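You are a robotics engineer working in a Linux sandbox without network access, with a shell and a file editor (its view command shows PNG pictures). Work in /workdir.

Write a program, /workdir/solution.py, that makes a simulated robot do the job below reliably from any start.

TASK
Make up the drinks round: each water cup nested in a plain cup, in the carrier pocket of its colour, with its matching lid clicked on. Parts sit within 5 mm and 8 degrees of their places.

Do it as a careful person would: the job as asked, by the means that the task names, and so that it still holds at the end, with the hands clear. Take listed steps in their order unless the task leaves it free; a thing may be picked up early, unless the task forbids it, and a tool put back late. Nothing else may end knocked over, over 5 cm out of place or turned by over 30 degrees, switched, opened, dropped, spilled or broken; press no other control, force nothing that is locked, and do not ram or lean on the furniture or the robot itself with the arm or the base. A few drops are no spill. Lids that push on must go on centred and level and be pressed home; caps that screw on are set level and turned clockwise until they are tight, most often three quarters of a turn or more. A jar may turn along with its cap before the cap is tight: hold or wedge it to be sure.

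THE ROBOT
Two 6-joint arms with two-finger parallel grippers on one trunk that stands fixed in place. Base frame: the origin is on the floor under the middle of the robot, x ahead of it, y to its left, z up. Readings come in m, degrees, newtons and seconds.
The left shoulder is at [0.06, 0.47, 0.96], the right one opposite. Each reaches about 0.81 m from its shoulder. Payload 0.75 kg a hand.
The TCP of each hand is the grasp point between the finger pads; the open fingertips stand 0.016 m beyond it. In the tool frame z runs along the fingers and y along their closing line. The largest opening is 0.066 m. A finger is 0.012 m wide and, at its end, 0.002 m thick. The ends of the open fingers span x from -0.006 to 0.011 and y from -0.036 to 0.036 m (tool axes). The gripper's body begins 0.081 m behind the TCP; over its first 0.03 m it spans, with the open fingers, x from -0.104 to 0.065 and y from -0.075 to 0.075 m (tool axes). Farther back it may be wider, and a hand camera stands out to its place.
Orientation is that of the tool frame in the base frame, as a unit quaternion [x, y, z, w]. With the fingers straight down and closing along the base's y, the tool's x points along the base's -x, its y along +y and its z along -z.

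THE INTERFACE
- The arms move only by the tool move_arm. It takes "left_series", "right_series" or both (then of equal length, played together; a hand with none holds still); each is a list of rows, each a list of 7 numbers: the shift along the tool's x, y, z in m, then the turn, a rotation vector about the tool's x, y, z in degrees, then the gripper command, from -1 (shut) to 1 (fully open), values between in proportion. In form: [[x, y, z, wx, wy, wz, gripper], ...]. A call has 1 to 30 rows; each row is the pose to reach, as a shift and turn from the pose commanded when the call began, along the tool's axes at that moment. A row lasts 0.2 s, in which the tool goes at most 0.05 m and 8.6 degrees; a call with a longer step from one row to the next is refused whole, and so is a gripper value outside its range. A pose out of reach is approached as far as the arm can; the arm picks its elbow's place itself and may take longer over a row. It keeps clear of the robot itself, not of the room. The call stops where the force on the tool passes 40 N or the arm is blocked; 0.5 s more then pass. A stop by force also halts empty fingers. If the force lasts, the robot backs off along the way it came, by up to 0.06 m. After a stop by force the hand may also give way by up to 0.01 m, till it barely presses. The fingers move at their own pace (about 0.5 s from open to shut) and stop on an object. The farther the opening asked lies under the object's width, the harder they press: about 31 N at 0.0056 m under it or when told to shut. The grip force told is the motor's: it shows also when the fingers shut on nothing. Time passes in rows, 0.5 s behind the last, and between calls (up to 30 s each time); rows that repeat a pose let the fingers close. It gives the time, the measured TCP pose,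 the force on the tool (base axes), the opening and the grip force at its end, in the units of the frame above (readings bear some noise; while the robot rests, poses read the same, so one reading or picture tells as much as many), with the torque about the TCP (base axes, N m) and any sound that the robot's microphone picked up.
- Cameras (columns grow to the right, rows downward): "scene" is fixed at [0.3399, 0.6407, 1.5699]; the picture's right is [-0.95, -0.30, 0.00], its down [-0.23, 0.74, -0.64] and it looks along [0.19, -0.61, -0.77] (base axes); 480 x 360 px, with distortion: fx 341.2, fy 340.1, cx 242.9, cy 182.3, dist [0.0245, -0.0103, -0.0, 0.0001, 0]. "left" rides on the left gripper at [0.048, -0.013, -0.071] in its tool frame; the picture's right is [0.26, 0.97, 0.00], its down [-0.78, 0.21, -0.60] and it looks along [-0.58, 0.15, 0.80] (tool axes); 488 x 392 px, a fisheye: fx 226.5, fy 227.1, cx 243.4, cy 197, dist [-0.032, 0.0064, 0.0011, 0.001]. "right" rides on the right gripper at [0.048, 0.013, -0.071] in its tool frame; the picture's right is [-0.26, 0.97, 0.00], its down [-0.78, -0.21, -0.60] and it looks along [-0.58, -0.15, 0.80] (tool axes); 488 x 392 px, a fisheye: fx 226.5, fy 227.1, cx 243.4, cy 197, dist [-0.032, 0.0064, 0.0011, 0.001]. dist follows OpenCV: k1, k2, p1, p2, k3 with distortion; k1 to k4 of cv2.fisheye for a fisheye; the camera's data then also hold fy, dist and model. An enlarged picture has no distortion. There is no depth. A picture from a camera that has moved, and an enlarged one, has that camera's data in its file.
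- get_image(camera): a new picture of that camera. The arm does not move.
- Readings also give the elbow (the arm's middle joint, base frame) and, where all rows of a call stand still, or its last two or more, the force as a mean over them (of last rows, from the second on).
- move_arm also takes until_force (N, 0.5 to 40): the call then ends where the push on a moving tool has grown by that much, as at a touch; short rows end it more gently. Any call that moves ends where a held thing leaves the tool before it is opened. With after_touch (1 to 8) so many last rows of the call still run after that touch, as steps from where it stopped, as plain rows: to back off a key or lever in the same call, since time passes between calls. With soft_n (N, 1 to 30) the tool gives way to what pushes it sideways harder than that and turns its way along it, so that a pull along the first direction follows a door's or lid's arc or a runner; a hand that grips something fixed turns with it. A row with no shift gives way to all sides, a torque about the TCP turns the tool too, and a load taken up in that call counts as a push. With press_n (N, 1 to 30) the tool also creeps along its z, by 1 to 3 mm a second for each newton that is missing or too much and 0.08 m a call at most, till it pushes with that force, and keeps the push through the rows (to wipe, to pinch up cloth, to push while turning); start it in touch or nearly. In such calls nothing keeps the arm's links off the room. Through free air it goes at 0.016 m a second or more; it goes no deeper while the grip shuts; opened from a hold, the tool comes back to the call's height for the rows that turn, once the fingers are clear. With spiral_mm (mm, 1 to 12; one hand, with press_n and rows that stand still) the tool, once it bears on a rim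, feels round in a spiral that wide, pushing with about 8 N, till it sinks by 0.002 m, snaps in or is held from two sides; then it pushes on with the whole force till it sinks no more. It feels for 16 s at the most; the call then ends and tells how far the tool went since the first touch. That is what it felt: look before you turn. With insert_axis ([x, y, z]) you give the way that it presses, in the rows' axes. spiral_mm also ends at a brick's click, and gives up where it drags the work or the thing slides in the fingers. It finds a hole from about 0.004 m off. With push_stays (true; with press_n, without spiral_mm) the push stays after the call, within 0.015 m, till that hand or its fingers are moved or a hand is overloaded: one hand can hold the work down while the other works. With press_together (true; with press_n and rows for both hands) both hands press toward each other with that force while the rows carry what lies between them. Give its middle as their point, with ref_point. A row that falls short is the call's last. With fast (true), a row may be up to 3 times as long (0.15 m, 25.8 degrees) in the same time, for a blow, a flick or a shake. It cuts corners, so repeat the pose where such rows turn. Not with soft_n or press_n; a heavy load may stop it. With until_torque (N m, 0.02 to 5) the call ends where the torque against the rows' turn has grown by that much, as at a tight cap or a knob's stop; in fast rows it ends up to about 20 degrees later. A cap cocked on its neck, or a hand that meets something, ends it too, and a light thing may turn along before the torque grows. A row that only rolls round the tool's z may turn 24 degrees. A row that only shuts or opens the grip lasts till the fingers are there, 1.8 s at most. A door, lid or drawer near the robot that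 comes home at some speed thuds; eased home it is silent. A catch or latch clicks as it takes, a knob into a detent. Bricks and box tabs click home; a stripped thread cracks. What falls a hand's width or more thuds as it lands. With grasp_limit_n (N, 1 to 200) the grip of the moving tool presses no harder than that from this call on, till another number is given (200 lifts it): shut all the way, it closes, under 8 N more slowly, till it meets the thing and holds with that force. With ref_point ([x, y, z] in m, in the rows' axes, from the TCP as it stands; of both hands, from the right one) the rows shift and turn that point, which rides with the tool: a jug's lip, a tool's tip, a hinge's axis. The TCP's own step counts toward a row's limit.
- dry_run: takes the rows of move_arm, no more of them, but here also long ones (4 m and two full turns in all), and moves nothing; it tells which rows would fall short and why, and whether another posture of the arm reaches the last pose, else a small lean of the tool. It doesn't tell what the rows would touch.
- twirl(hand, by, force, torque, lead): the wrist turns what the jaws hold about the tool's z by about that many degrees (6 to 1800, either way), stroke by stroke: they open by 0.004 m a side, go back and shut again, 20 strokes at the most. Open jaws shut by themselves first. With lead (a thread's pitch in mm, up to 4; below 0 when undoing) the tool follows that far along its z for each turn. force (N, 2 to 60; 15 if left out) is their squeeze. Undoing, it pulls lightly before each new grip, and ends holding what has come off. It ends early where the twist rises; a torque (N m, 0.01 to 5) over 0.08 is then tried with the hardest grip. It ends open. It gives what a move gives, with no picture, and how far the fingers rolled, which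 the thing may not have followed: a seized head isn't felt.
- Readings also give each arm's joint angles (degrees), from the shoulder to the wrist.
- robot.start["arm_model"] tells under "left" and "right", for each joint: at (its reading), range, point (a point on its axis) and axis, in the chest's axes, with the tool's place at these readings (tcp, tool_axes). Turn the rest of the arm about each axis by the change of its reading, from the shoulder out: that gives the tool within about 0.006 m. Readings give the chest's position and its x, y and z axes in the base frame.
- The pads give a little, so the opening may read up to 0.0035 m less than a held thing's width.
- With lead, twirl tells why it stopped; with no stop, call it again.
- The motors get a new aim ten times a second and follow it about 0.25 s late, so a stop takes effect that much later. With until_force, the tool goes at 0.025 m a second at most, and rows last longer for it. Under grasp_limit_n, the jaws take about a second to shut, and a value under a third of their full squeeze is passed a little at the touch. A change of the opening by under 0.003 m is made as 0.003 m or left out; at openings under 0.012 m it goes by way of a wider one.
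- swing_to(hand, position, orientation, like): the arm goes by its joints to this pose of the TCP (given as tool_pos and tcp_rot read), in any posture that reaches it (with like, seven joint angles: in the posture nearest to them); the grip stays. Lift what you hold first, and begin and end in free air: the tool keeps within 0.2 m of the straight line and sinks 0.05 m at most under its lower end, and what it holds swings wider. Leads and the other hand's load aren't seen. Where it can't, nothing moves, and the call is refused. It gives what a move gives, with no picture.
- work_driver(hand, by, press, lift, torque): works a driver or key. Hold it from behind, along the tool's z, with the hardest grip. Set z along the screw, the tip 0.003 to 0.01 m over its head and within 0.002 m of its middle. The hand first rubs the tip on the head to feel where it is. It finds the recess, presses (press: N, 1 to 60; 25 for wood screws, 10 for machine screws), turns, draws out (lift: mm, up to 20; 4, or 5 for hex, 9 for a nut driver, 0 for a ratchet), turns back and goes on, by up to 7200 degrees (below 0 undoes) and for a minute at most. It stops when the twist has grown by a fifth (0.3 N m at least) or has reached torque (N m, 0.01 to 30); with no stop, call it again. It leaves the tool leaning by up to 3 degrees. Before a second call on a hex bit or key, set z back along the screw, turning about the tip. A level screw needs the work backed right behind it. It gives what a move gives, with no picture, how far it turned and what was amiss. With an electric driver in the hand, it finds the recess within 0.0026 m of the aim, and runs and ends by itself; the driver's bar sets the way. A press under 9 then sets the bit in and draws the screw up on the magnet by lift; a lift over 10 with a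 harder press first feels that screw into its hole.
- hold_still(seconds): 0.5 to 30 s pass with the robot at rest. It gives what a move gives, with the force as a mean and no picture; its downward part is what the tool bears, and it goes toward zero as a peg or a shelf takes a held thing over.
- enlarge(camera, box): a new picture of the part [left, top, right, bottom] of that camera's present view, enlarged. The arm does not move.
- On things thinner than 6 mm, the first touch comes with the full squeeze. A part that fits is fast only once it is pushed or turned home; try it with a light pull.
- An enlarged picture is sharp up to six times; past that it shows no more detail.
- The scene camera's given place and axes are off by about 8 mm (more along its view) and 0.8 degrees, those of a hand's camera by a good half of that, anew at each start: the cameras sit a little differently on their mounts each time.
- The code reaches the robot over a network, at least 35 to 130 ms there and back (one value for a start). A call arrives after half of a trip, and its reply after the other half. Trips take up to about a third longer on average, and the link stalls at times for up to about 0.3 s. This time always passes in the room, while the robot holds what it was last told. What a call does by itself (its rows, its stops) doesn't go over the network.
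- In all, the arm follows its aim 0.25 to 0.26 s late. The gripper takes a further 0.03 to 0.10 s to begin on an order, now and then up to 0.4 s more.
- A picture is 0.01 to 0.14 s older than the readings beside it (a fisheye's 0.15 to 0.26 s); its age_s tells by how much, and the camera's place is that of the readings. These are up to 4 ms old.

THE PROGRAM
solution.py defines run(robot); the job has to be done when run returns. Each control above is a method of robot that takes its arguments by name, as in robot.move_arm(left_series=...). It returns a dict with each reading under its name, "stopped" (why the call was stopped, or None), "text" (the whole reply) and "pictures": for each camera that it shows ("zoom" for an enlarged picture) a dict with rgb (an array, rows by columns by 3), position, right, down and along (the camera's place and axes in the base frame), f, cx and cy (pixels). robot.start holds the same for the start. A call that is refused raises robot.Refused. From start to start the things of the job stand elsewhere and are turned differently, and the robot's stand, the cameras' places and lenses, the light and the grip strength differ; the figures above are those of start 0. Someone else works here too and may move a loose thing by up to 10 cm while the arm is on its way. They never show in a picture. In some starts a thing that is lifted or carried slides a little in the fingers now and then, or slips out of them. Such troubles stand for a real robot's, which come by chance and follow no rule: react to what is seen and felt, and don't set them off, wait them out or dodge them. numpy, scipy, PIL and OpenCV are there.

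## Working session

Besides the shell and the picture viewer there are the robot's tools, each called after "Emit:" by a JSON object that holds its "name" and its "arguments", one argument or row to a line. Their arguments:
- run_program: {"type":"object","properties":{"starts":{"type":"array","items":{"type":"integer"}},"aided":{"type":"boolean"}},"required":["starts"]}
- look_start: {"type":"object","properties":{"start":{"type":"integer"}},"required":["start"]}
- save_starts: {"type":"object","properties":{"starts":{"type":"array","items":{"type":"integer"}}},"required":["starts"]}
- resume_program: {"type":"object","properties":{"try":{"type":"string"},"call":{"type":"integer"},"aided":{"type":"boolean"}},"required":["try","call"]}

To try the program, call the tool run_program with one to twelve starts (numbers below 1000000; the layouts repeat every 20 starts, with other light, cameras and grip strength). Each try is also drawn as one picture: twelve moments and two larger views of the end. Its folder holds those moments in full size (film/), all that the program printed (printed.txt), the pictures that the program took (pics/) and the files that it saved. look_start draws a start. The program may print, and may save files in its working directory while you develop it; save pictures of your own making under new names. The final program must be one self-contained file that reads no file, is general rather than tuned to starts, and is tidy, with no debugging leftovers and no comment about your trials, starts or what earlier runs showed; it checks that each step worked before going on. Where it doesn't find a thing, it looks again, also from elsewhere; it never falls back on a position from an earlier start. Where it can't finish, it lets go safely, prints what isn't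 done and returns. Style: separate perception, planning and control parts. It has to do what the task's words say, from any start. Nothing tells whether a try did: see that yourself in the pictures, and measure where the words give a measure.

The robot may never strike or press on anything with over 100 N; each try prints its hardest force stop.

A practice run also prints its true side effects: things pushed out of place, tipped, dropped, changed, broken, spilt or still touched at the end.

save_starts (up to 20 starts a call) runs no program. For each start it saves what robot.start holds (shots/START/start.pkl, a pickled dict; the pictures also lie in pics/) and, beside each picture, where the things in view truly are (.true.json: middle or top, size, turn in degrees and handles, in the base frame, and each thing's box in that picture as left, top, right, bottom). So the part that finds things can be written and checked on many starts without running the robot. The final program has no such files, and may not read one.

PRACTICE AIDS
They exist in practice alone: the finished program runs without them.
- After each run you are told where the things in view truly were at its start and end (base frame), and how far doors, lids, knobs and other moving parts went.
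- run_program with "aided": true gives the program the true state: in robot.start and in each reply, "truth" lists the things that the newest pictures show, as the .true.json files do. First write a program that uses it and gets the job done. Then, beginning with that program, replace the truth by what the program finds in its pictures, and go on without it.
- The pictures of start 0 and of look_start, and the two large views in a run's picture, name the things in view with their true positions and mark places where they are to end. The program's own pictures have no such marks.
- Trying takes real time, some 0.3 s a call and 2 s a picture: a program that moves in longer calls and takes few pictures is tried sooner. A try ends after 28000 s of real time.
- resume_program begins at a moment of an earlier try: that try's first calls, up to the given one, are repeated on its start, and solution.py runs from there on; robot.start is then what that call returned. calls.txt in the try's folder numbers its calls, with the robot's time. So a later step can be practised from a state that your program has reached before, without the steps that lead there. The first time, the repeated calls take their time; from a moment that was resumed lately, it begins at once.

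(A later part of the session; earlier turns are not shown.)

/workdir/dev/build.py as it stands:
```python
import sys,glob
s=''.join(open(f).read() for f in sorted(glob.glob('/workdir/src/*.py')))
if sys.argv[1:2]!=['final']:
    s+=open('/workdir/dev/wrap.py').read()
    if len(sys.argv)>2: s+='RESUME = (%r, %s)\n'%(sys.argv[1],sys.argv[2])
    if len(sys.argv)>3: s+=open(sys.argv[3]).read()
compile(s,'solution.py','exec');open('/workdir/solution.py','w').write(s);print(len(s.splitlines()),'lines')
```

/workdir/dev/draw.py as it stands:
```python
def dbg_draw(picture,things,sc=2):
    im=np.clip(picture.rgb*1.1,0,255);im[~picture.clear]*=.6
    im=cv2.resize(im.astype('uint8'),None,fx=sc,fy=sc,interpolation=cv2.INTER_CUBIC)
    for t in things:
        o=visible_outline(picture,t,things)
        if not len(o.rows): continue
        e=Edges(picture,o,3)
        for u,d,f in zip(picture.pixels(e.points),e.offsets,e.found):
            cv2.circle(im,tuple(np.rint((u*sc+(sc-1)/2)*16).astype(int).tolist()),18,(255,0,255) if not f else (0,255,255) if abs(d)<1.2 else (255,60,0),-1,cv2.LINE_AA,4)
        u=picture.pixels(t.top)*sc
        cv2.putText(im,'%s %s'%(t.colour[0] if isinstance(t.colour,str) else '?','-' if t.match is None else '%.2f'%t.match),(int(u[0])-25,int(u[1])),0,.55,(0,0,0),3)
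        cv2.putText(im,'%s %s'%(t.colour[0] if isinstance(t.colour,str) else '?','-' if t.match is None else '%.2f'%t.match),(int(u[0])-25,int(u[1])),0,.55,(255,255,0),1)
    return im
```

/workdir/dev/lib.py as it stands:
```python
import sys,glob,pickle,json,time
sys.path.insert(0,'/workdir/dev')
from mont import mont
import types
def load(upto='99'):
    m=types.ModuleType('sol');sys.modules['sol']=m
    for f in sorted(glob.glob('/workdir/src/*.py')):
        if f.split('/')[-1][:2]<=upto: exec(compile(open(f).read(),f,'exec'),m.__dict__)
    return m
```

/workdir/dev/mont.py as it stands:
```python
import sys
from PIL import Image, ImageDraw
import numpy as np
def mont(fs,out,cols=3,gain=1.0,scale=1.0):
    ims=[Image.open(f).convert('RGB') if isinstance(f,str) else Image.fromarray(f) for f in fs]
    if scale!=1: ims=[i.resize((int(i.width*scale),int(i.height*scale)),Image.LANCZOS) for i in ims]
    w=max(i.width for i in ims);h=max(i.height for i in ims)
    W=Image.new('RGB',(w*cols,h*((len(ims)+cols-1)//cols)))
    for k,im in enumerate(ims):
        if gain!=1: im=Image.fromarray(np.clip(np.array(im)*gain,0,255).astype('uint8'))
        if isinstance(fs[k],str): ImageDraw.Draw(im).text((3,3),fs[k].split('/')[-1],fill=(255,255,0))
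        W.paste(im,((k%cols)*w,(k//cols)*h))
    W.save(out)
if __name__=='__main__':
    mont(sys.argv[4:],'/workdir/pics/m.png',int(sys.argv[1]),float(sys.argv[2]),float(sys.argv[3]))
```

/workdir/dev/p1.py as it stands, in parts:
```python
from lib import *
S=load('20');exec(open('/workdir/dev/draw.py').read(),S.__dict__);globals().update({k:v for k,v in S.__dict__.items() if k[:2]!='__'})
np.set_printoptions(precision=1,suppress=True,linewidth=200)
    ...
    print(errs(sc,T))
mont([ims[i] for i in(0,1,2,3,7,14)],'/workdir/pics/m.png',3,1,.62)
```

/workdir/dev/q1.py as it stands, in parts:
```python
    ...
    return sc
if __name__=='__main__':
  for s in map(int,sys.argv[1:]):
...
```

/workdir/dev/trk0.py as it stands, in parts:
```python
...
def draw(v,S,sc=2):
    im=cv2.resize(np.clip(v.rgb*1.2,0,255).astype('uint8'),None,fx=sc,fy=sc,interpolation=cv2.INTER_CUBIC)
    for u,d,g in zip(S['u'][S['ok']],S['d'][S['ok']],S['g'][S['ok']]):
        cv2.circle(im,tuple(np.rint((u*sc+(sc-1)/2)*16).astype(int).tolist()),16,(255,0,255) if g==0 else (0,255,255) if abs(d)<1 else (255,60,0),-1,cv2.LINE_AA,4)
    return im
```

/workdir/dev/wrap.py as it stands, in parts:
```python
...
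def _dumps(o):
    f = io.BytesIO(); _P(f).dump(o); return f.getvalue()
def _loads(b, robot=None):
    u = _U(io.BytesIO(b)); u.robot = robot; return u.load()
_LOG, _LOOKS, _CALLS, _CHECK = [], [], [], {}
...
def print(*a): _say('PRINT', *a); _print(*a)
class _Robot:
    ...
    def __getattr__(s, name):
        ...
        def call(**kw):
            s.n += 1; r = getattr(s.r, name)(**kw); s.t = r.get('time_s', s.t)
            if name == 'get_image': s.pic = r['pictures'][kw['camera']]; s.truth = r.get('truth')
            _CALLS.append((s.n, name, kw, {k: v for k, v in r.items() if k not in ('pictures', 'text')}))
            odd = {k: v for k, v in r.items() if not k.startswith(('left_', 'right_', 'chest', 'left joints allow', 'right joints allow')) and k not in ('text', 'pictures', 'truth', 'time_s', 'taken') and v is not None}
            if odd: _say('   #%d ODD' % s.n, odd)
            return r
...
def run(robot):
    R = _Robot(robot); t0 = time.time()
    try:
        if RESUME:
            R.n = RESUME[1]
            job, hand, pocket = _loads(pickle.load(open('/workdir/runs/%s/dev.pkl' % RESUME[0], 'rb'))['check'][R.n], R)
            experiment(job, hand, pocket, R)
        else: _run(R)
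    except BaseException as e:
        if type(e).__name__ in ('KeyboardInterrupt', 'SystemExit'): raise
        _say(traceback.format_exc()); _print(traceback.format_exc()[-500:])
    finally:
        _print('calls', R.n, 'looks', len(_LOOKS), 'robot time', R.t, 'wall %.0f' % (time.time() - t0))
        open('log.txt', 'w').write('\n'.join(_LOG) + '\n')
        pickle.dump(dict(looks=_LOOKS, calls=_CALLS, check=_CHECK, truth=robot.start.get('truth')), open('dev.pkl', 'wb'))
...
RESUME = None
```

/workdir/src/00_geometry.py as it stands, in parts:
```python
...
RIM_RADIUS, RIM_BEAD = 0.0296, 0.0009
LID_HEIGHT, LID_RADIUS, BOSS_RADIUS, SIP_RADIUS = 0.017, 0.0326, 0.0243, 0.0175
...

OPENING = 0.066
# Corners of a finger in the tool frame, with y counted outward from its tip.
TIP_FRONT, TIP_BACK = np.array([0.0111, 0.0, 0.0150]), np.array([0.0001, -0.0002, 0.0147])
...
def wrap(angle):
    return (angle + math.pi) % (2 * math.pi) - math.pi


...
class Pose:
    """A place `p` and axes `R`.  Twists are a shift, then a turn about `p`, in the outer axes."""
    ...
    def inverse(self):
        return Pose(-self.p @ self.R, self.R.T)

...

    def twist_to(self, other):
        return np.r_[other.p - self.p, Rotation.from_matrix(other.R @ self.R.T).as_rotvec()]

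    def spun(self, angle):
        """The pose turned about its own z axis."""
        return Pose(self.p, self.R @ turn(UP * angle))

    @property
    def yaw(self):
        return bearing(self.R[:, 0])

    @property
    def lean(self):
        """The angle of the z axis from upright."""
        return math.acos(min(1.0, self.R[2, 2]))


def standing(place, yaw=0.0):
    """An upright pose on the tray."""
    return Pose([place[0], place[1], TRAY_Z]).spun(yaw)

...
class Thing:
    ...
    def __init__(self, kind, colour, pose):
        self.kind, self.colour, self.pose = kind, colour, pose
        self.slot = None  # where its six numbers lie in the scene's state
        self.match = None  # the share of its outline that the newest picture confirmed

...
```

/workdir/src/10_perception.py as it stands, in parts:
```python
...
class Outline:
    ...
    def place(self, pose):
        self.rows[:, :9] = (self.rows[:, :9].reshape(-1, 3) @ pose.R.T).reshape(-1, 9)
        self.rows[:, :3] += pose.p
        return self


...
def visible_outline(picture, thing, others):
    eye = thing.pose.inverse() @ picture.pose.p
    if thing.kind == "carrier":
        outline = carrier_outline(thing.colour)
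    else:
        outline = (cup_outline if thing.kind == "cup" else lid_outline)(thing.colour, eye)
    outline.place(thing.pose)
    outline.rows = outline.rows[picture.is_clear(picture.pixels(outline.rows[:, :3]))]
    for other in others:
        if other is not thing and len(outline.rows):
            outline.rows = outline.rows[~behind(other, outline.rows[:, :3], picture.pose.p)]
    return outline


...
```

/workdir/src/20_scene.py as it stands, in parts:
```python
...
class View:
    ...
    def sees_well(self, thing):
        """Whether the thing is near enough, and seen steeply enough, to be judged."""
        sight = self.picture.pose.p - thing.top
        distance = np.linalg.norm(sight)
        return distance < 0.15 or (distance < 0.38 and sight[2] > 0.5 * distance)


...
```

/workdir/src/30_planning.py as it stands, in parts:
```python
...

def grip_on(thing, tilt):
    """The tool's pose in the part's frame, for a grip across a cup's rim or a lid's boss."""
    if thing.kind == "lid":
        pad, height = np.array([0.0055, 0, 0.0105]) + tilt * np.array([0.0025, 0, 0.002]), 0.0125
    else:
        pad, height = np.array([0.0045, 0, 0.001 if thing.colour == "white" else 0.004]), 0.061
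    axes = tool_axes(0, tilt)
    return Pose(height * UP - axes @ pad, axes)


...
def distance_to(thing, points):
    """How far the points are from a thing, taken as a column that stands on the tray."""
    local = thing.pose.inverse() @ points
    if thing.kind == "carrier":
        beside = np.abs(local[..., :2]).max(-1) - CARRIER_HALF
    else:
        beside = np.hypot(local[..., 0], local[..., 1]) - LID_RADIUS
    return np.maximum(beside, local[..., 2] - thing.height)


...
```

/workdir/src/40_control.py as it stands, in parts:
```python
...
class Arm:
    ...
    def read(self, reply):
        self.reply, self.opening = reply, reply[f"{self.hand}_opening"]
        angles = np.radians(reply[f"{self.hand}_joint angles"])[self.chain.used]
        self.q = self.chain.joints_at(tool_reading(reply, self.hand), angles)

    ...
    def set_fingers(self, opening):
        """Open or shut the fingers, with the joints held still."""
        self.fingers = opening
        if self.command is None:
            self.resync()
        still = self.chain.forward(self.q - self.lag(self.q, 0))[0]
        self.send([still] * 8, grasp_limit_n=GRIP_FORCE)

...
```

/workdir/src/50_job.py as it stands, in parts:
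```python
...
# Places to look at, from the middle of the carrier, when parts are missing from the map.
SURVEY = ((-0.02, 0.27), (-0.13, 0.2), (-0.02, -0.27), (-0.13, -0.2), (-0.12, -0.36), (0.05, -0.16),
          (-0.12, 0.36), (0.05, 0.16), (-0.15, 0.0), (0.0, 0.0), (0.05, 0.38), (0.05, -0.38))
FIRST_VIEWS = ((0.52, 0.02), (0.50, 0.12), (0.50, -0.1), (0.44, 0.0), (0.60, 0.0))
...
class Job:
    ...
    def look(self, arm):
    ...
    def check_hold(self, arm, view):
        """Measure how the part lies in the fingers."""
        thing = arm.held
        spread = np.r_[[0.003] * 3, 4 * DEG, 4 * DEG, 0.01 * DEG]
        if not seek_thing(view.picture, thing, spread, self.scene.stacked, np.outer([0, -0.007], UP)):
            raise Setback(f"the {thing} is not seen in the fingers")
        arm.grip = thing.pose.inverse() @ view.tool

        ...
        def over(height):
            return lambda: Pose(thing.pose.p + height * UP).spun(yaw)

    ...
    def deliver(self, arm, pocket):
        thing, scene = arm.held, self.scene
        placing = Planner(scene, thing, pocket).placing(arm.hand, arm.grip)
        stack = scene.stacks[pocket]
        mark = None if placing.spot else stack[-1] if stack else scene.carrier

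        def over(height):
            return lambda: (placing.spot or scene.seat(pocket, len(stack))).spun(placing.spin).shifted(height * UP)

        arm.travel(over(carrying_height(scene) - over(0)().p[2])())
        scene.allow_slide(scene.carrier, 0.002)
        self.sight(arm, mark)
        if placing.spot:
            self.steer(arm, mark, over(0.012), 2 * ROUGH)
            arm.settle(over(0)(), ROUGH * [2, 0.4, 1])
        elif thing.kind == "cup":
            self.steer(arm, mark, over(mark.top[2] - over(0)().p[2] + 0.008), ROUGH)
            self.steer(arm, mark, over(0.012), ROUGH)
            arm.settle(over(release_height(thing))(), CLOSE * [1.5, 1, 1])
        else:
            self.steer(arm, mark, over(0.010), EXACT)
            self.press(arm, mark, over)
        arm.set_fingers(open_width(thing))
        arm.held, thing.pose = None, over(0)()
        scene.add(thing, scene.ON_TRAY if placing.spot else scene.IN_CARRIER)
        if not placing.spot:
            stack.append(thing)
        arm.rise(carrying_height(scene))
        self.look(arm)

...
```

```bash
cd /workdir; cut -c1-230 runs/006_start14/log.txt | head -60; cat > dev/rl.py <<'E'
"""replay looks: rl.py RUN i j k ...  (draws overlays after re-running each look)"""
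from lib import *
import copy
S=load('50');exec(open('/workdir/dev/wrap.py').read(),S.__dict__);exec(open('/workdir/dev/draw.py').read(),S.__dict__)
globals().update({k:v for k,v in S.__dict__.items() if k[:2]!='__' and k!='print'})
def dev(run): return pickle.load(open(glob.glob('/workdir/runs/%s*/dev.pkl'%run)[0],'rb'))
class Fake:
    n=0;t=0;truth=None
    def __init__(s,L): s.pic=dict(L['pic']);s.pic['rgb']=cv2.imdecode(s.pic['rgb'],1);s.n=L['n']
    def get_image(s,camera): return {'pictures':{camera:s.pic}}
def replay(L,job=None):
    R=Fake(L);job=job or S._loads(L['state'],R);arm=job.arms[L['hand']];arm.robot=R;views=[];v0=arm.view
    def view(): views.append(v0());return views[-1]
    type(arm).view,keep=(lambda s:view()),type(arm).view
    try: job.look(arm)
    except S.Setback as e: print('SETBACK',e)
    type(arm).view=keep
    return job,views[0]
if __name__=='__main__':
    D=dev(sys.argv[1]);ims=[]
    for i in map(int,sys.argv[2:]):
        job,v=replay(D['looks'][i]);print(i,S._LOG[-1]);ims.append(dbg_draw(v.picture,job.scene.located+v.held))
    mont(ims,'/workdir/pics/m.png',min(3,len(ims)) if len(ims)!=4 else 2,1,1 if len(ims)==1 else .8 if len(ims) in(2,4) else .6)
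E
cd dev; python3 rl.py 006 0 1 8 9 12 13
```

```text
STEP at call 0
   #2 r move n11 err [-0.8 -1.1  1.5] [-0.3 -0.  -0.1] want [-37.99, -46.05, 49.46, 0.04, -14.05, -52.76] miss [-0.02, -0.19, -0.13, -0.29, 0.3, 0.15] F [8.7, 3.1, 2.8]
   #4 l move n8 err [ 0.3  1.1 -0.2] [ 0.4 -0.  -0.2] want [12.85, 8.46, -9.65, -0.09, -22.73, -31.61] miss [-0.01, 0.06, -0.05, -0.31, -0.01, -0.21] F [-9.4, 10.5, -2.2]
  #5 LOOK0 l t9 [-5.8 -6.8 -3. ] [-3.6  2.   2.7]  C:100 pc:100 bwc:100 gl:100 MISSING 9
   #6 l move n11 err [-0.3  0.6  0.8] [ 0.1 -0.4 -0.3] want [-29.15, -48.51, 47.46, -2.26, 12.17, -2.36] miss [-0.08, -0.34, 0.15, -0.07, -0.21, -0.39] F [8.2, -3.8, 4.0]
   #7 r move n12 err [0.6 1.5 0.5] [0.1 0.  0.2] want [31.83, 49.28, -48.27, 0.3, -14.98, -0.15] miss [0.09, 0.13, -0.31, 0.21, 0.21, -0.15] F [-10.8, -11.7, -3.9]
  #8 LOOK1 r t17 [-5.   3.3  1.2] [ 2.  -0.6 -1.1]  C:100 pc:75 ywc:100 MISSING 7
   #9 r move n12 err [ 0.8 -1.   0.7] [-0.3 -0.1  0.2] want [-31.29, -47.85, 47.34, -1.99, 15.1, -0.3] miss [-0.05, 0.05, -0.16, -0.22, -0.03, -0.23] F [8.7, 2.2, 2.2]
   #10 l move n6 err [ 0.5 -1.   0.4] [-0.3 -0.2  0.4] want [10.84, 19.42, -10.51, 0.24, -6.52, 0.08] miss [-0.0, -0.04, -0.0, 0.29, -0.16, 0.3] F [-6.5, 4.4, -1.9]
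  #11 LOOK2 l t24 [ 0.  -0.7 -0.7] [-0.2  0.1 -0.3]  pc:94 Nwc:100 Nwc:100 pc:100 bl:100 MISSING 5
   #12 l move n5 err [-0.2  0.5  0.5] [0.1 0.  0. ] want [16.6, -10.18, 10.21, -0.61, 0.11, 0.14] miss [-0.06, -0.05, -0.05, -0.05, 0.11, -0.01] F [7.4, -6.6, 2.2]
  #13 LOOK3 l t27 [ 0.   0.2 -0.2] [-0.   0.   0.1]  pc:94 Nwc:100 pc:100 pc:92 bl:100 MISSING 4
   #14 l move n7 err [-0.9  0.5  0.7] [-0.  -0.   0.1] want [-26.29, -8.75, -0.09, 0.07, 6.77, -0.13] miss [-0.12, -0.2, 0.02, 0.02, 0.17, 0.01] F [1.4, -2.0, -7.2]
   #15 r move n6 err [0.3 1.2 0.8] [0.2 0.1 0. ] want [12.83, 21.11, -12.84, 0.39, -6.13, -0.38] miss [0.09, 0.09, -0.26, 0.19, 0.27, 0.02] F [-8.0, -4.5, -1.4]
  #16 LOOK4 r t32 [-0.3  0.1 -1.3] [-0.1  0.3 -0.1]  bwc:100 rl:98 gl:100 ywc:91 Nwc:100 gwc:100 MISSING 3
   #17 r move n5 err [ 0.5 -0.2 -1.2] [-0.1  0.1  0.1] want [16.03, -9.08, 9.72, -0.09, -1.06, -0.27] miss [0.01, 0.23, -0.0, -0.07, -0.08, -0.12] F [8.6, 6.9, 3.3]
  #18 LOOK5 r t35 [ 1.8 -0.1  0.4] [ 0.  -0.2  0.2]  bwc:98 gl:100 ywc:99 Nwc:100 gwc:100 MISSING 3
   #19 r move n6 err [-0.4  0.4  0.4] [ 0.1 -0.2 -0.3] want [-21.74, -13.32, 11.56, -0.01, 1.76, 0.57] miss [0.05, -0.23, 0.11, 0.06, -0.06, 0.38] F [8.7, 3.7, 1.1]
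  #20 LOOK6 r t38 [-0.4 -0.8 -0.3] [-0.2  0.1 -0. ]  gl:100 rwc:100 gwc:96 MISSING 2
   #21 r move n10 err [-0.1  0.1  0.2] [ 0.2  0.1 -0.1] want [11.92, 40.53, -44.57, 0.18, -1.33, -0.58] miss [-0.04, 0.04, -0.11, 0.16, 0.18, -0.01] F [-10.8, -7.0, -4.2]
  #22 LOOK7 r t42 [-1.2 -0.6 -0.6] [-0.1 -0.2  0.1]  C:100 bwc:100 rl:100 ywc:97 gwc:100 MISSING 2
   #23 r move n9 err [ 0.7 -0.2 -0.4] [ 0.2 -0.3 -0.3] want [-19.2, -39.46, 36.21, -0.16, 6.84, 0.48] miss [-0.19, -0.08, 0.18, 0.2, -0.44, 0.09] F [7.9, 3.7, 2.7]
   #24 l move n3 err [ 0.1 -0.4  1. ] [-0.  -0.1  0.1] want [2.88, -0.33, 7.86, -0.04, -5.52, 0.15] miss [0.09, -0.11, -0.11, 0.01, 0.1, 0.14] F [6.5, -4.3, 3.9]
  #25 LOOK8 l t48 [-0.2 -0.7  0.6] [0.  0.1 0.1]  pc:97 pc:87 pc:94 bl:100 MISSING 1
   #26 l move n9 err [-0.9 -0.8 -0.7] [-0.2  0.   0.3] want [14.04, 38.71, -41.63, 0.09, -0.42, -0.66] miss [0.03, -0.13, 0.32, 0.17, -0.14, 0.29] F [-10.7, 8.5, -4.3]
  #27 LOOK9 l t52 [-0.4  0.9  0.1] [-0.1  0.  -0.1]  C:100 pc:97 rl:97 pc:100 pc:98 yl:98 
TAKE left plain cup [503.2 178.3 755. ] pocket 2 tilt 36 cost 2.9
   #28 l move n10 err [-0.5  0.3 -1.1] [-0.1  0.3  0.2] want [0.48, 6.64, 16.12, 4.76, -47.28, -7.7] miss [-0.06, 0.15, -0.11, 0.03, 0.24, 0.19] F [2.7, -0.8, 4.4]
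  #29 LOOK10 l t55 [ 0.4 -1.2  0.7] [-0.   0.   0.1]  C:100 pc:98 
   #30 l move n10 err [-0.9  0.1 -0.3] [ 0.   0.4 -0.4] want [0.03, 6.61, 3.36, 1.66, -10.26, -1.61] miss [-0.11, 0.04, -0.18, 0.91, 0.56, -1.26] F [0.9, -0.4, 3.9]
  #31 LOOK11 l t59 [-0.2 -0.9 -0.1] [-0.  -0.1  0.1]  C:100 pc:100 
  steered z0.779 [-0.7 -0.7 -0.4] [-0.   0.2  0.1] q [ 33.9  26.9 103.5   3.9  12.  -11.7]
   #32 l move n5 err [-0.7 -0.1 -0.1] [ 0.1  0.1 -0.3] want [0.0, 3.0, 0.58, 1.33, -3.83, -1.18] miss [-0.01, -0.04, 0.02, 0.48, 0.18, -0.8] F [2.6, -2.1, 5.0]
  #33 LOOK12 l t61 [ 0.2 -0.5  0.3] [-0.1 -0.   0. ]  C:97 pc:74 
  steered z0.755 [-0.3 -0.8  0.2] [-0.   0.1  0.1] q [ 33.9  29.8 104.2   5.6   8.3 -13.5]
   #34 fingers 0.000 -> 0.0493 force 7.0 drift [0.6 0.1 0.2]
   #35 l move n9 err [-0.1  1.4 -2. ] [0.1 0.5 0.1] want [-0.11, -9.78, -3.57, -3.04, 13.34, 2.85] miss [-0.11, 0.41, -0.44, -0.26, 0.54, 0.21] F [3.1, -2.1, -5.9]
  #36 LOOK13 l t67 [-0.7  0.7  0.4] [0.1 0.1 0.3] HELD 0.42 [0. 0. 0.] [0. 0. 0.] C:97 
PRINT the plain cup is not seen in the fingers
Traceback (most recent call last):
  File "solution.py", line 1551, in carry_out
    if not self.step():
           ~~~~~~~~~^^
  File "solution.py", line 1598, in <lambda>
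    g = getattr(cls, name); setattr(cls, name, lambda s, *a, **k: f(g, s, *a, **k))
                                                                  ~^^^^^^^^^^^^^^^
  File "solution.py", line 1640, in _
    R = s.arms['left'].robot; _CHECK[R.n] = _dumps((s, None, None)); _say('STEP at call', R.n); return g(s)
                                                                                                       ~^^^
  File "solution.py", line 1537, in step
    self.take(pick)
    ~~~~~~~~~^^^^^^
  File "solution.py", line 1598, in <lambda>
    g = getattr(cls, name); setattr(cls, name, lambda s, *a, **k: f(g, s, *a, **k))
                                                                  ~^^^^^^^^^^^^^^^
  File "solution.py", line 1631, in _
    _say('TAKE', p.hand, p.thing, p.thing.pose.p * 1000, 'pocket', p.pocket, 'tilt %.0f cost %.1f' % (np.degrees(np.arccos(-p.grip.R[2, 2])), p.cost)); g(s, p)
                                                                                                                                                        ~^^^^^^
  File "solution.py", line 1495, in take
    self.look(arm)
0   #5 LOOK0 l t0 [-5.8 -6.8 -3. ] [-3.6  2.   2.7]  C:100 pc:100 bwc:100 gl:100 MISSING 9
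1   #8 LOOK1 r t0 [-5.   3.3  1.2] [ 2.  -0.6 -1.1]  C:100 pc:75 ywc:100 MISSING 7
8   #25 LOOK2 l t0 [-0.2 -0.7  0.6] [0.  0.1 0.1]  pc:97 pc:87 pc:94 bl:100 MISSING 1
9   #27 LOOK3 l t0 [-0.4  0.9  0.1] [-0.1  0.  -0.1]  C:100 pc:97 rl:97 pc:100 pc:98 yl:98 
12   #33 LOOK4 l t0 [ 0.2 -0.5  0.3] [-0.1 -0.   0. ]  C:97 pc:74 
SETBACK the plain cup is not seen in the fingers
13   #36 LOOK5 l t0 [-0.7  0.7  0.4] [0.1 0.1 0.3] HELD 0.42 [0. 0. 0.] [0. 0. 0.] C:97 
```

View /workdir/pics/m.png

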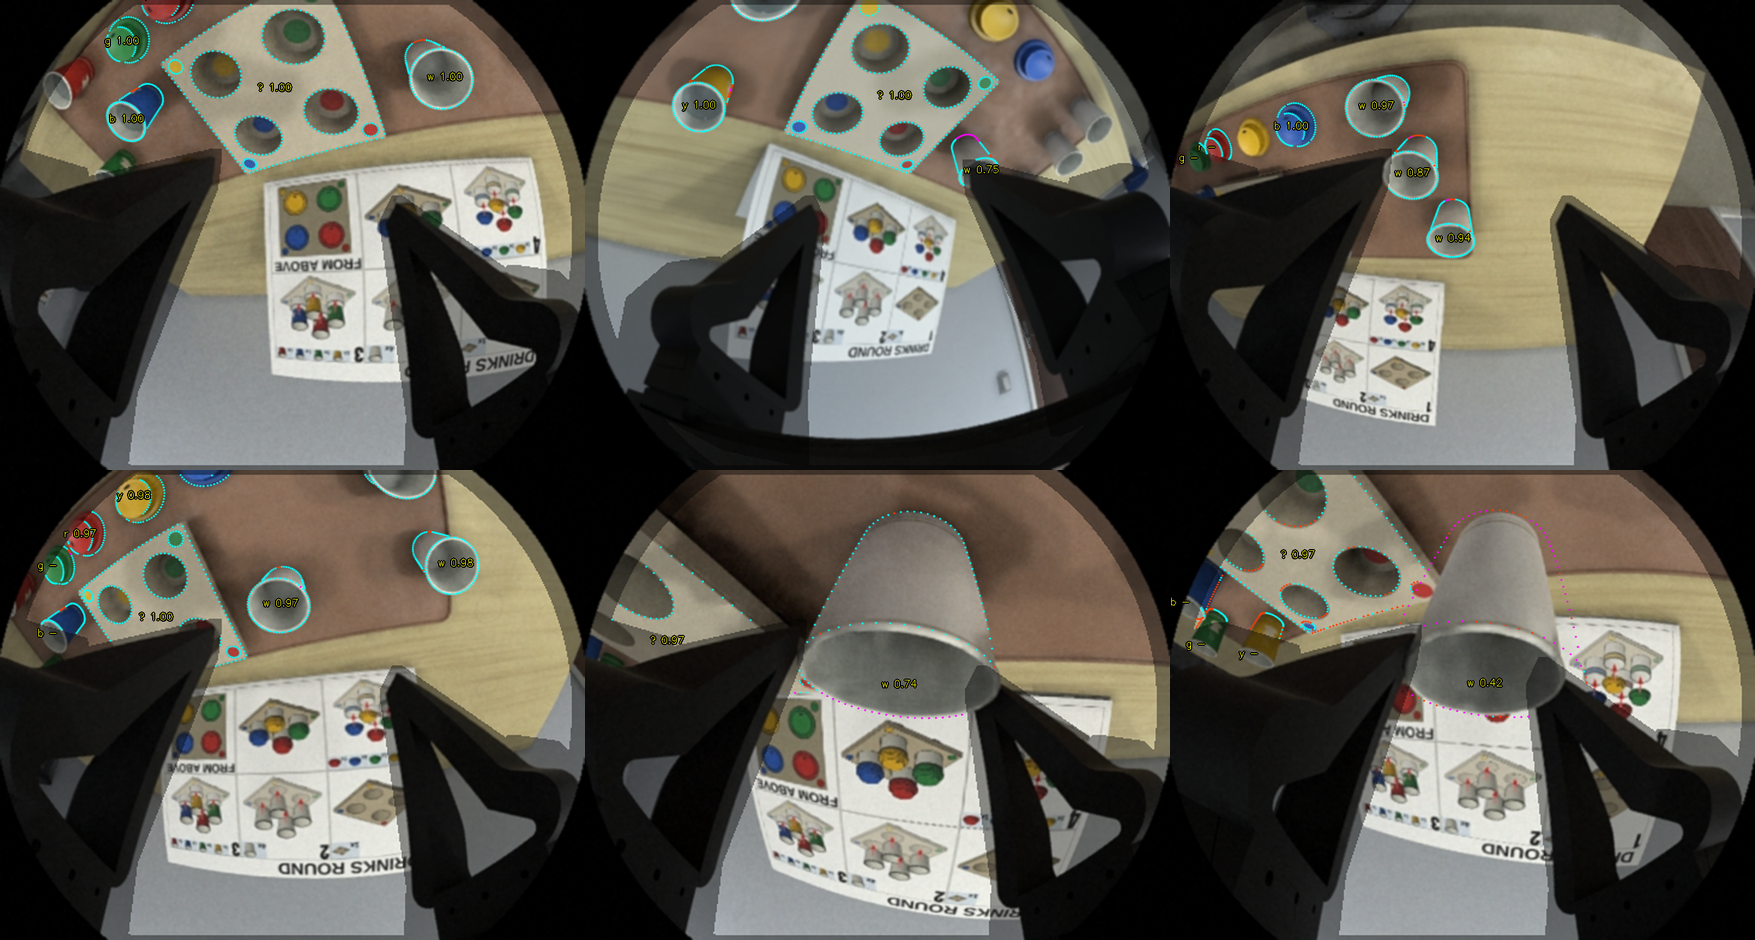

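```bash
cd /workdir; python3 - <<'E'
p='dev/wrap.py';s=open(p).read()
s=s.replace('''            job, hand, pocket = _loads(pickle.load(open('/workdir/runs/%s/dev.pkl' % RESUME[0], 'rb'))['check'][R.n], R)
''','''            D = pickle.load(open('/workdir/runs/%s/dev.pkl' % RESUME[0], 'rb'))
            if R.n in D['check']: job, hand, pocket = _loads(D['check'][R.n], R)
            else:
                L = [L for L in D['looks'] if L['n'] == R.n + 1][0]; job, hand, pocket = _loads(L['state'], R), L['hand'], None
''')
open(p,'w').write(s)
E
cat > dev/e1.py <<'E'
def experiment(job, hand, pocket, R):
    global GRIP_FORCE
    arm=job.arms[hand]; job.look(arm)
    for f in (1.5,2.5,4,6,10):
        GRIP_FORCE=f; arm.set_fingers(0); print(f,arm.opening,arm.reply[hand+'_finger_force'],R.t)
        arm.set_fingers(0); print(f,arm.opening,arm.reply[hand+'_finger_force'],R.t)
        R.get_image(camera=hand); _LOOKS.append(dict(n=R.n,hand=hand,state=_dumps(job),pic=dict(R.pic,rgb=cv2.imencode('.png', np.asarray(R.pic['rgb']))[1])))
        if f in(2.5,10): arm.set_fingers(OPENING); job.look(arm)
E
python3 dev/build.py 006_start14 32 dev/e1.py
```

```text
1672 lines
```

Emit:
{"name": "resume_program", "arguments": {
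  "try": "006_start14",
  "call": 32
}}

```text
start 14: the program ran to its end; ended at 92 s after 20 calls; force stops 0; side effects: none; picture: runs/007_start14/film.png
truly, at the start (base frame, m): cup carrier middle [0.487, 0.016, 0.771], turned -91.0 degrees; plain cup middle [0.512, 0.178, 0.786], turned 167.0 degrees; water cup middle [0.306, -0.217, 0.786], turned -156.0 degrees; plain cup middle [0.502, 0.358, 0.786], turned 133.0 degrees; water cup middle [0.418, -0.154, 0.786], turned 165.0 degrees; plain cup middle [0.319, 0.298, 0.786], turned -172.0 degrees; water cup middle [0.474, -0.296, 0.786], turned -95.0 degrees; plain cup middle [0.4, 0.322, 0.786], turned -91.0 degrees; water cup middle [0.553, -0.184, 0.786], turned 99.0 degrees; cup lid middle [0.327, -0.036, 0.763], turned -1.0 degrees; cup lid middle [0.335, 0.152, 0.763], turned -91.0 degrees; cup lid middle [0.332, -0.118, 0.763], turned -91.0 degrees; cup lid middle [0.334, 0.062, 0.763], turned -91.0 degrees; drinks tray middle [0.442, 0.016, 0.754], turned -91.0 degrees; drinks leaflet middle [0.75, 0.108, 0.883], turned -97.0 degrees
truly, at the end (base frame, m): cup carrier middle [0.487, 0.016, 0.771], turned -91.0 degrees; plain cup middle [0.515, 0.177, 0.786], turned 167.0 degrees; water cup middle [0.306, -0.217, 0.786], turned -156.0 degrees; plain cup middle [0.502, 0.358, 0.786], turned 133.0 degrees; water cup middle [0.418, -0.154, 0.786], turned 165.0 degrees; plain cup middle [0.319, 0.298, 0.786], turned -172.0 degrees; water cup middle [0.474, -0.296, 0.786], turned -95.0 degrees; plain cup middle [0.4, 0.322, 0.786], turned -91.0 degrees; water cup middle [0.553, -0.184, 0.786], turned 99.0 degrees; cup lid middle [0.327, -0.036, 0.763], turned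 -1.0 degrees; cup lid middle [0.335, 0.152, 0.763], turned -91.0 degrees; cup lid middle [0.332, -0.118, 0.763], turned -91.0 degrees; cup lid middle [0.334, 0.062, 0.763], turned -91.0 degrees; drinks tray middle [0.442, 0.016, 0.754], turned -91.0 degrees; drinks leaflet middle [0.75, 0.108, 0.883], turned -97.0 degrees
1.5 0.0514 6.8 64.3
1.5 0.0502 3.9 67.1
2.5 0.0504 4.0 69.5
2.5 0.0504 3.0 71.7
4 0.0504 3.7 77.8
4 0.0504 4.4 80.0
6 0.0504 3.4 82.4
6 0.0504 4.2 84.6
10 0.047 7.7 87.0
10 0.0456 7.3 89.3
calls 52 looks 8 robot time 91.6 wall 57
```

```bash
cd /workdir/dev; cat > z.py <<'E'
from rl import *
D=dev('007');ims=[cv2.imdecode(D['looks'][i]['pic']['rgb'],1)[10:230,140:380] for i in (0,1,3,4,6,7)]
mont(ims,'/workdir/pics/m.png',3,1.3,2.4)
for c in D['calls']:
    if c[1]=='move_arm': print(c[0],c[2].get('grasp_limit_n'),c[3]['left_opening'],c[3]['left_finger_force'],end=' | ')
E
python3 z.py
```

```text
34 1.5 0.0514 6.8 | 35 1.5 0.0502 3.9 | 37 2.5 0.0504 4.0 | 38 2.5 0.0504 3.0 | 40 2.5 0.0659 0.1 | 42 4 0.0504 3.7 | 43 4 0.0504 4.4 | 45 6 0.0504 3.4 | 46 6 0.0504 4.2 | 48 10 0.047 7.7 | 49 10 0.0456 7.3 | 51 10 0.0659 0.2 | 
```

View /workdir/pics/m.png

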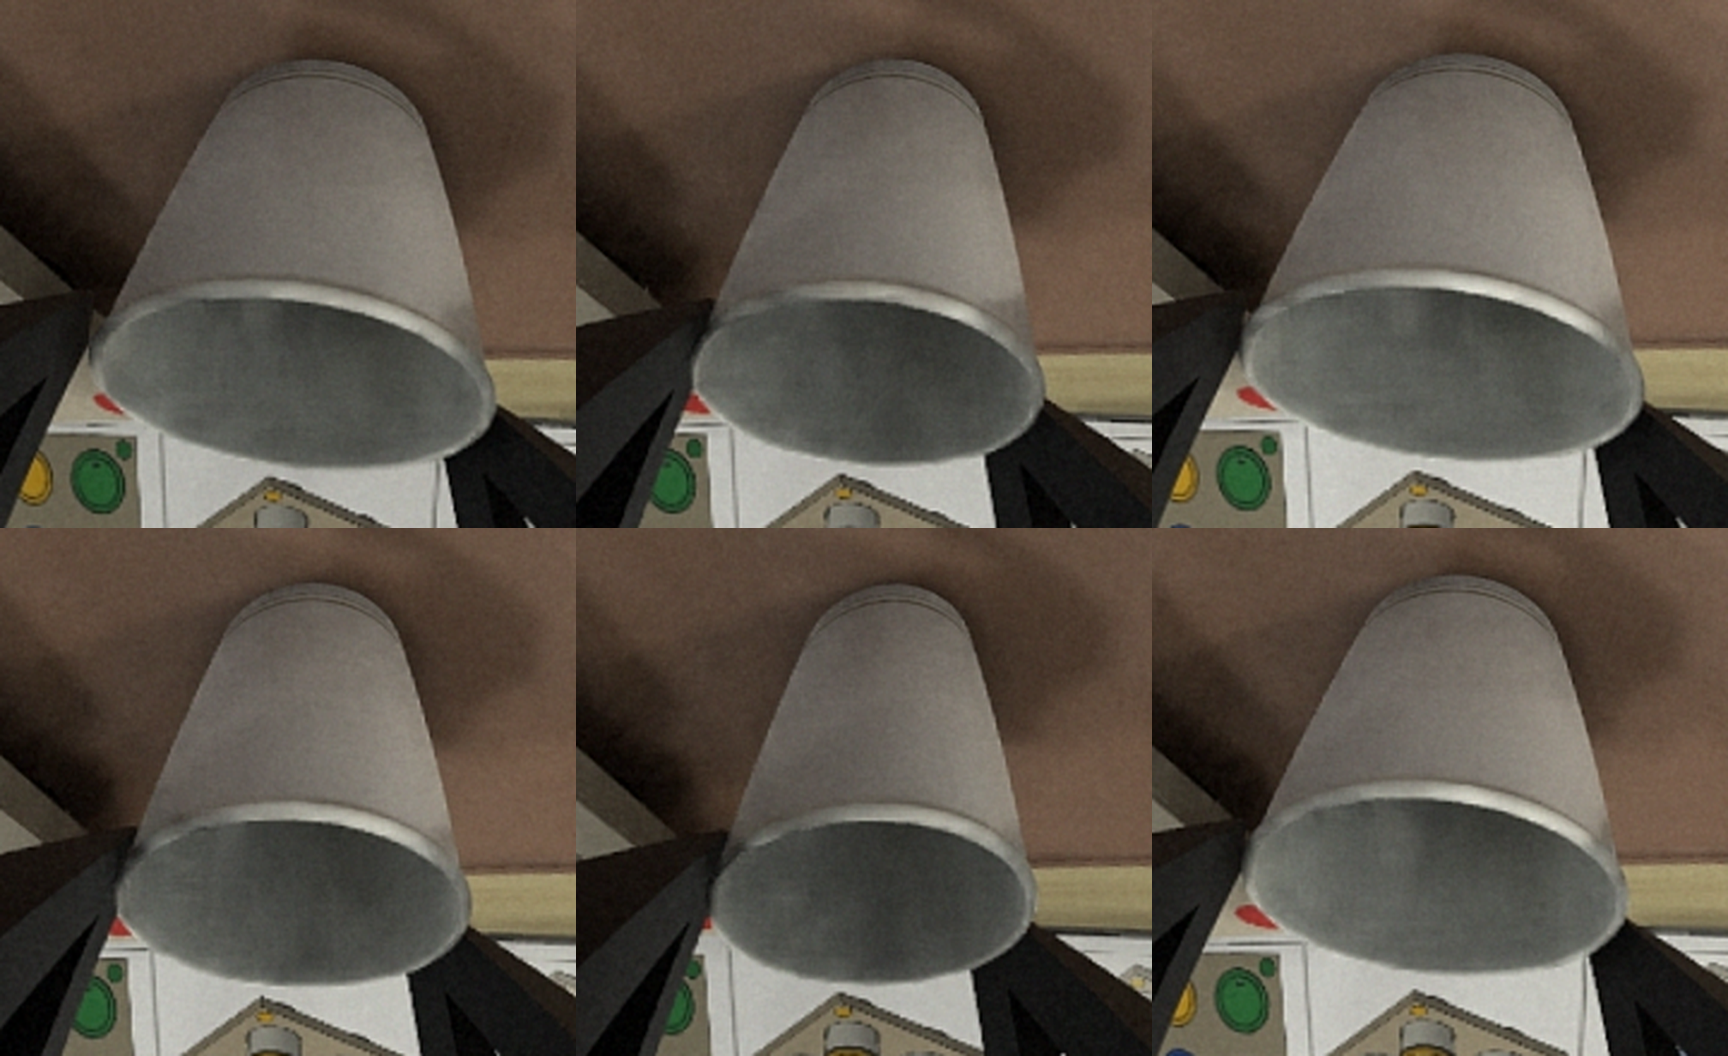

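```bash
cd /workdir; python3 - <<'E'
def sub(p,*pairs):
    p='/workdir/src/'+p;s=open(p).read()
    for a,b in zip(pairs[::2],pairs[1::2]):
        assert s.count(a)==1,(p,a,s.count(a));s=s.replace(a,b)
    open(p,'w').write(s)
open('/workdir/dev/ed.py','w').write('''def sub(p,*pairs):
    import glob
    p=glob.glob('/workdir/src/'+p+'*')[0] if p[0].isdigit() else '/workdir/dev/'+p;s=open(p).read()
    for a,b in zip(pairs[::2],pairs[1::2]):
        assert s.count(a)==1,(p,a,s.count(a));s=s.replace(a,b)
    open(p,'w').write(s)
def cut(p,a,b,new):
    import glob
    p=glob.glob('/workdir/src/'+p+'*')[0] if p[0].isdigit() else '/workdir/dev/'+p;s=open(p).read()
    assert s.count(a)==1,(a,s.count(a));i=s.index(a);j=s.index(b,i) if b else len(s)
    open(p,'w').write(s[:i]+new+s[j:])
''')
sub('00_geometry.py','''        self.slot = None  #''','''        self.shape = np.eye(3)  # how the fingers have squeezed it
        self.slot = None  #''','''    @property
    def top(self):''','''    @property
    def width(self):
        """The size of a part where the fingers take it."""
        return 2 * (RIM_RADIUS + RIM_BEAD if self.kind == "cup" else BOSS_RADIUS)

    def local(self, points):
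        return (self.pose.inverse() @ points) @ np.linalg.inv(self.shape)

    def squeeze(self, line, width):
        self.shape = np.eye(3) - max(0, 1 - width / self.width) * np.outer(line, line)

    @property
    def top(self):''')
sub('10_perception.py','''    local = thing.pose.inverse()
    points, eye = local @ points, local @ eye
''','''    points, eye = thing.local(points), thing.local(eye)
''','''    eye = thing.pose.inverse() @ picture.pose.p
    if thing.kind == "carrier":
        outline''','''    eye = thing.local(picture.pose.p)
    if thing.kind == "carrier":
        outline''','outline.place(thing.pose)','outline.place(Pose(thing.pose.p, thing.pose.R @ thing.shape))')
sub('20_scene.py','distance < 0.38 and','distance < 0.41 and')
sub('30_planning.py','''def grip_on(''','''def shut_width(thing):
    """The opening asked for to hold a part: cups are thin, and must not be squeezed far."""
    return 0.04 if thing.kind == "lid" else 0.053 if thing.colour == "white" else 0.052


def grip_on(''')
sub('50_job.py','arm.set_fingers(0)','arm.set_fingers(shut_width(thing))','''        thing = arm.held
        spread''','''        thing = arm.held
        thing.squeeze(arm.grip.R[:, 1], arm.opening + PAD_GIVE)
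        spread''','''        arm.held, thing.pose = None, over(0)()
''','''        arm.held, thing.pose, thing.shape = None, over(0)(), np.eye(3)
''','''SURVEY = ((-0.02, 0.27), (-0.13, 0.2), (-0.02, -0.27), (-0.13, -0.2), (-0.12, -0.36), (0.05, -0.16),
          (-0.12, 0.36), (0.05, 0.16), (-0.15, 0.0), (0.0, 0.0), (0.05, 0.38), (0.05, -0.38))''','''SURVEY = ((-0.06, -0.28), (-0.15, -0.1), (-0.15, 0.1), (-0.06, 0.28), (-0.14, 0.36), (0.04, 0.18),
          (0.04, -0.18), (-0.14, -0.36), (0.04, -0.38), (0.0, 0.0), (-0.2, 0.0), (0.04, 0.38))''')
sub('00_geometry.py','OPENING = 0.066\n','OPENING, PAD_GIVE = 0.066, 0.0027  # a held part is that much wider than the opening reads\n')
E
python3 dev/build.py
```

```text
1680 lines
```

Emit:
{"name": "run_program", "arguments": {
  "starts": [14],
  "aided": true
}}

```text
start 14: the program ran to its end; ended at 495 s after 306 calls; force stops 0; side effects: round outer1 is still touched; picture: runs/008_start14/film.png
truly, at the start (base frame, m): cup carrier middle [0.487, 0.016, 0.771], turned -91.0 degrees; plain cup middle [0.512, 0.178, 0.786], turned 167.0 degrees; water cup middle [0.306, -0.217, 0.786], turned -156.0 degrees; plain cup middle [0.502, 0.358, 0.786], turned 133.0 degrees; water cup middle [0.418, -0.154, 0.786], turned 165.0 degrees; plain cup middle [0.319, 0.298, 0.786], turned -172.0 degrees; water cup middle [0.474, -0.296, 0.786], turned -95.0 degrees; plain cup middle [0.4, 0.322, 0.786], turned -91.0 degrees; water cup middle [0.553, -0.184, 0.786], turned 99.0 degrees; cup lid middle [0.327, -0.036, 0.763], turned -1.0 degrees; cup lid middle [0.335, 0.152, 0.763], turned -91.0 degrees; cup lid middle [0.332, -0.118, 0.763], turned -91.0 degrees; cup lid middle [0.334,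 0.062, 0.763], turned -91.0 degrees; drinks tray middle [0.442, 0.016, 0.754], turned -91.0 degrees; drinks leaflet middle [0.75, 0.108, 0.883], turned -97.0 degrees
truly, at the end (base frame, m): cup carrier middle [0.487, 0.016, 0.771], turned -91.0 degrees; plain cup middle [0.544, 0.167, 0.872], turned 173.0 degrees; water cup middle [0.306, -0.217, 0.786], turned -156.0 degrees; plain cup middle [0.502, 0.358, 0.786], turned 133.0 degrees; water cup middle [0.418, -0.153, 0.786], turned 165.0 degrees; plain cup middle [0.319, 0.298, 0.786], turned -172.0 degrees; water cup middle [0.474, -0.296, 0.786], turned -95.0 degrees; plain cup middle [0.4, 0.322, 0.786], turned -91.0 degrees; water cup middle [0.553, -0.184, 0.786], turned 99.0 degrees; cup lid middle [0.327, -0.036, 0.763], turned -1.0 degrees; cup lid middle [0.335, 0.152, 0.763], turned -91.0 degrees; cup lid middle [0.332, -0.117, 0.763], turned -91.0 degrees; cup lid middle [0.334, 0.062, 0.763], turned -91.0 degrees; drinks leaflet middle [0.75, 0.108, 0.883], turned -97.0 degrees; drinks tray middle [0.442, 0.016, 0.754], turned -91.0 degrees
ne
the left arm was stopped: stopped in row 8 (left hand): the held thing left the tool; the commanded pose is now the measured one
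the left arm was stopped: stopped in row 8 (left hand): the held thing left the tool; the commanded pose is now the measured one
the left arm was stopped: stopped in row 8 (left hand): the held thing left the tool; the commanded pose is now the measured one
the left arm was stopped: stopped in row 8 (left hand): the held thing left the tool; the commanded pose is now the measured one
the left arm was stopped: stopped in row 8 (left hand): the held thing left the tool; the commanded pose is now the measured one
the left arm was stopped: stopped in row 8 (left hand): the held thing left the tool; the commanded pose is now the measured one
the left arm was stopped: stopped in row 8 (left hand): the held thing left the tool; the commanded pose is now the measured one
the left arm was stopped: stopped in row 8 (left hand): the held thing left the tool; the commanded pose is now the measured one
the left arm was stopped: stopped in row 8 (left hand): the held thing left the tool; the commanded pose is now the measured one
the left arm was stopped: stopped in row 8 (left hand): the held thing left the tool; the commanded pose is now the measured one
the left arm was stopped: stopped in row 8 (left hand): the held thing left the tool; the commanded pose is now the measured one
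the left arm was stopped: stopped in row 8 (left hand): the held thing left the tool; the commanded pose is now the measured one
the left arm was stopped: stopped in row 8 (left hand): the held thing left the tool; the commanded pose is now the measured one
the left arm was stopped: stopped in row 8 (left hand): the held thing left the tool; the commanded pose is now the measured one
the left arm was stopped: stopped in row 8 (left hand): the held thing left the tool; the commanded pose is now the measured one
the left arm was stopped: stopped in row 8 (left hand): the held thing left the tool; the commanded pose is now the measured one
the left arm was stopped: stopped in row 8 (left hand): the held thing left the tool; the commanded pose is now the measured one
the left arm was stopped: stopped in row 8 (left hand): the held thing left the tool; the commanded pose is now the measured one
the left arm was stopped: stopped in row 8 (left hand): the held thing left the tool; the commanded pose is now the measured one
calls 306 looks 100 robot time 495.2 wall 700
```

```bash
cd /workdir; grep -n -m1 TAKE runs/008_start14/log.txt; awk '/TAKE/{f=1} f' runs/008_start14/log.txt | cut -c1-170 | head -28; grep -E "fingers|TAKE" runs/008_start14/log.txt | cut -c1-100 | tail -4; cd dev; python3 - <<'E'
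from rl import *
D=dev('008')
for c in D['calls'][18:45]:
    if c[1]=='move_arm' and 'grasp_limit_n' in c[2]: print(c[0],c[2]['left_series'][0],{k:v for k,v in c[3].items() if k.startswith('left_o') or 'finger' in k})
E
```

```text
26:TAKE left plain cup [503.1 178.  755. ] pocket 2 tilt 36 cost 2.9
TAKE left plain cup [503.1 178.  755. ] pocket 2 tilt 36 cost 2.9
   #27 r move n3 err [ 0.1 -0.5  0.2] [-0.1 -0.2 -0.2] want [-8.68, 0.66, -7.9, -0.01, 5.63, 0.23] miss [-0.01, -0.13, 0.09, -0.13, -0.2, 0.21] F [-8.1, -0.5, -5.7]
   #28 l move n11 err [-1.1  0.4 -0.5] [-0.   0.3  0.1] want [17.33, 44.72, -17.75, 5.09, -52.8, -8.15] miss [-0.05, 0.02, -0.05, -0.1, 0.34, 0.18] F [-9.1, 6.7, 2.0]
  #29 LOOK10 l t55 [ 0.9 -1.2  0.8] [-0.   0.   0.1]  C:100 pc:98 
   #30 l move n10 err [ 0.2 -0.9 -0.1] [-0.2  0.1 -0.2] want [0.02, 6.65, 3.45, 1.8, -10.46, -1.63] miss [-0.06, 0.07, -0.14, 1.4, 0.2, -1.49] F [2.5, -1.9, 4.9]
  #31 LOOK11 l t59 [-0.2 -0.7  0.1] [-0.1 -0.2  0. ]  C:100 pc:100 
  steered z0.779 [ 0.5 -1.6 -0.1] [-0.3 -0.1  0.2] q [ 33.9  26.9 103.6   4.7  11.6 -12.3]
   #32 l move n5 err [-0.3 -1.2 -0.9] [-0.2 -0.  -0.2] want [-0.03, 2.99, 0.5, 0.82, -3.36, -1.04] miss [-0.0, 0.08, 0.08, 1.78, -0.11, -1.79] F [0.9, -1.0, 5.2]
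   #33 l move n1 err [1.2 0.2 1. ] [-0.  -0.1 -0.1] want [-0.09, -0.08, -0.09, -0.4, 0.17, 0.08] miss [-0.05, 0.0, -0.22, 0.27, 0.15, -0.34] F [-3.4, 1.4, -4.9]
  #34 LOOK12 l t63 [-0.1 -0.4 -0. ] [-0.1  0.   0. ]  C:97 pc:74 
  steered z0.755 [ 1.1 -0.2  0.9] [-0.1 -0.  -0.2] q [ 33.7  29.8 104.    7.1   8.4 -15.2]
   #35 ODD {'stopped': 'stopped in row 8 (left hand): the held thing left the tool; the commanded pose is now the measured one', 'stopped in row 8 (left hand)': 'the held
PRINT the left arm was stopped: stopped in row 8 (left hand): the held thing left the tool; the commanded pose is now the measured one
   #37 l move n9 err [-0.2 -0.2 -3.3] [-0.2  0.5 -0.2] want [-0.17, -9.55, -3.55, -4.89, 13.06, 4.6] miss [-0.14, 0.5, -0.27, 0.85, 0.28, -0.95] F [-1.0, 1.1, -6.6]
STEP at call 37
TAKE left plain cup [502.8 178.6 755.1] pocket 2 tilt 36 cost 2.8
   #38 l move n1 err [ 0.4  0.2 -1.2] [-0.1  0.1 -0.1] want [0.35, -0.8, 0.7, -2.28, -0.38, 2.71] miss [-0.1, 0.24, -0.19, 0.43, 0.11, -0.48] F [12.1, -6.2, -2.1]
  #39 LOOK13 l t71 [-0.3  1.1  0.1] [0.1 0.  0.1]  C:100 pc:100 
   #40 l move n10 err [ 0.1 -0.  -0. ] [-0.  -0.1  0.1] want [0.28, 6.75, 2.84, 1.42, -9.78, -0.96] miss [0.02, -0.0, 0.05, -0.15, -0.14, 0.22] F [3.2, -2.0, 4.4]
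  #41 LOOK14 l t74 [-0.2 -0.5  0.4] [-0.1 -0.   0.1]  C:100 pc:100 
  steered z0.779 [ 0.1 -0.7  0.3] [-0.1 -0.1  0.4] q [ 33.9  26.9 103.4   3.3  11.8 -10.8]
   #42 l move n6 err [-0.1 -1.1 -0.4] [-0.2  0.  -0.1] want [-0.05, 3.06, 0.48, 1.68, -3.44, -1.78] miss [0.03, 0.05, -0.02, 1.08, 0.04, -1.03] F [2.8, -2.4, 3.8]
  #43 LOOK15 l t77 [-0.2 -0.3  0.4] [-0.   0.   0.1]  C:92 pc:76 
  steered z0.755 [-0.2 -1.5  0. ] [-0.2  0.1  0.4] q [ 33.9  29.9 104.    6.    8.3 -13.4]
   #44 ODD {'stopped': 'stopped in row 8 (left hand): the held thing left the tool; the commanded pose is now the measured one', 'stopped in row 8 (left hand)': 'the held
PRINT the left arm was stopped: stopped in row 8 (left hand): the held thing left the tool; the commanded pose is now the measured one
   #46 l move n9 err [-0.8  0.  -0.4] [-0.2  0.   0.1] want [-0.1, -9.75, -3.58, -2.95, 13.31, 2.77] miss [-0.11, -0.08, 0.2, 0.51, -0.07, -0.33] F [-0.5, 0.3, -5.9]
STEP at call 46
TAKE left plain cup [532.3 170.3 755.5] pocket 2 tilt 36 cost 2.7
TAKE left plain cup [532.3 170.7 755.5] pocket 2 tilt 36 cost 2.6
TAKE left plain cup [533.3 168.8 755.5] pocket 2 tilt 36 cost 2.6
TAKE left plain cup [534.6 167.9 755.6] pocket 2 tilt 36 cost 2.6
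35 [0.008495853278735952, -0.002338460074533965, 0.005123555872280011, 0.2174217046733647, 1.0003959965677778, 0.01500038837324177, 0.606060606060606] {'left_opening': 0.0525, 'left_finger_force': 2.5, 'right_finger_force': 0.0}
44 [-0.010021996778850606, 0.0008267927203052577, -0.006686099665532739, -0.043504621492697564, -1.2235941974073248, -0.05103271705792555, 0.606060606060606] {'left_opening': 0.0527, 'left_finger_force': 2.2, 'right_finger_force': 0.1}
```

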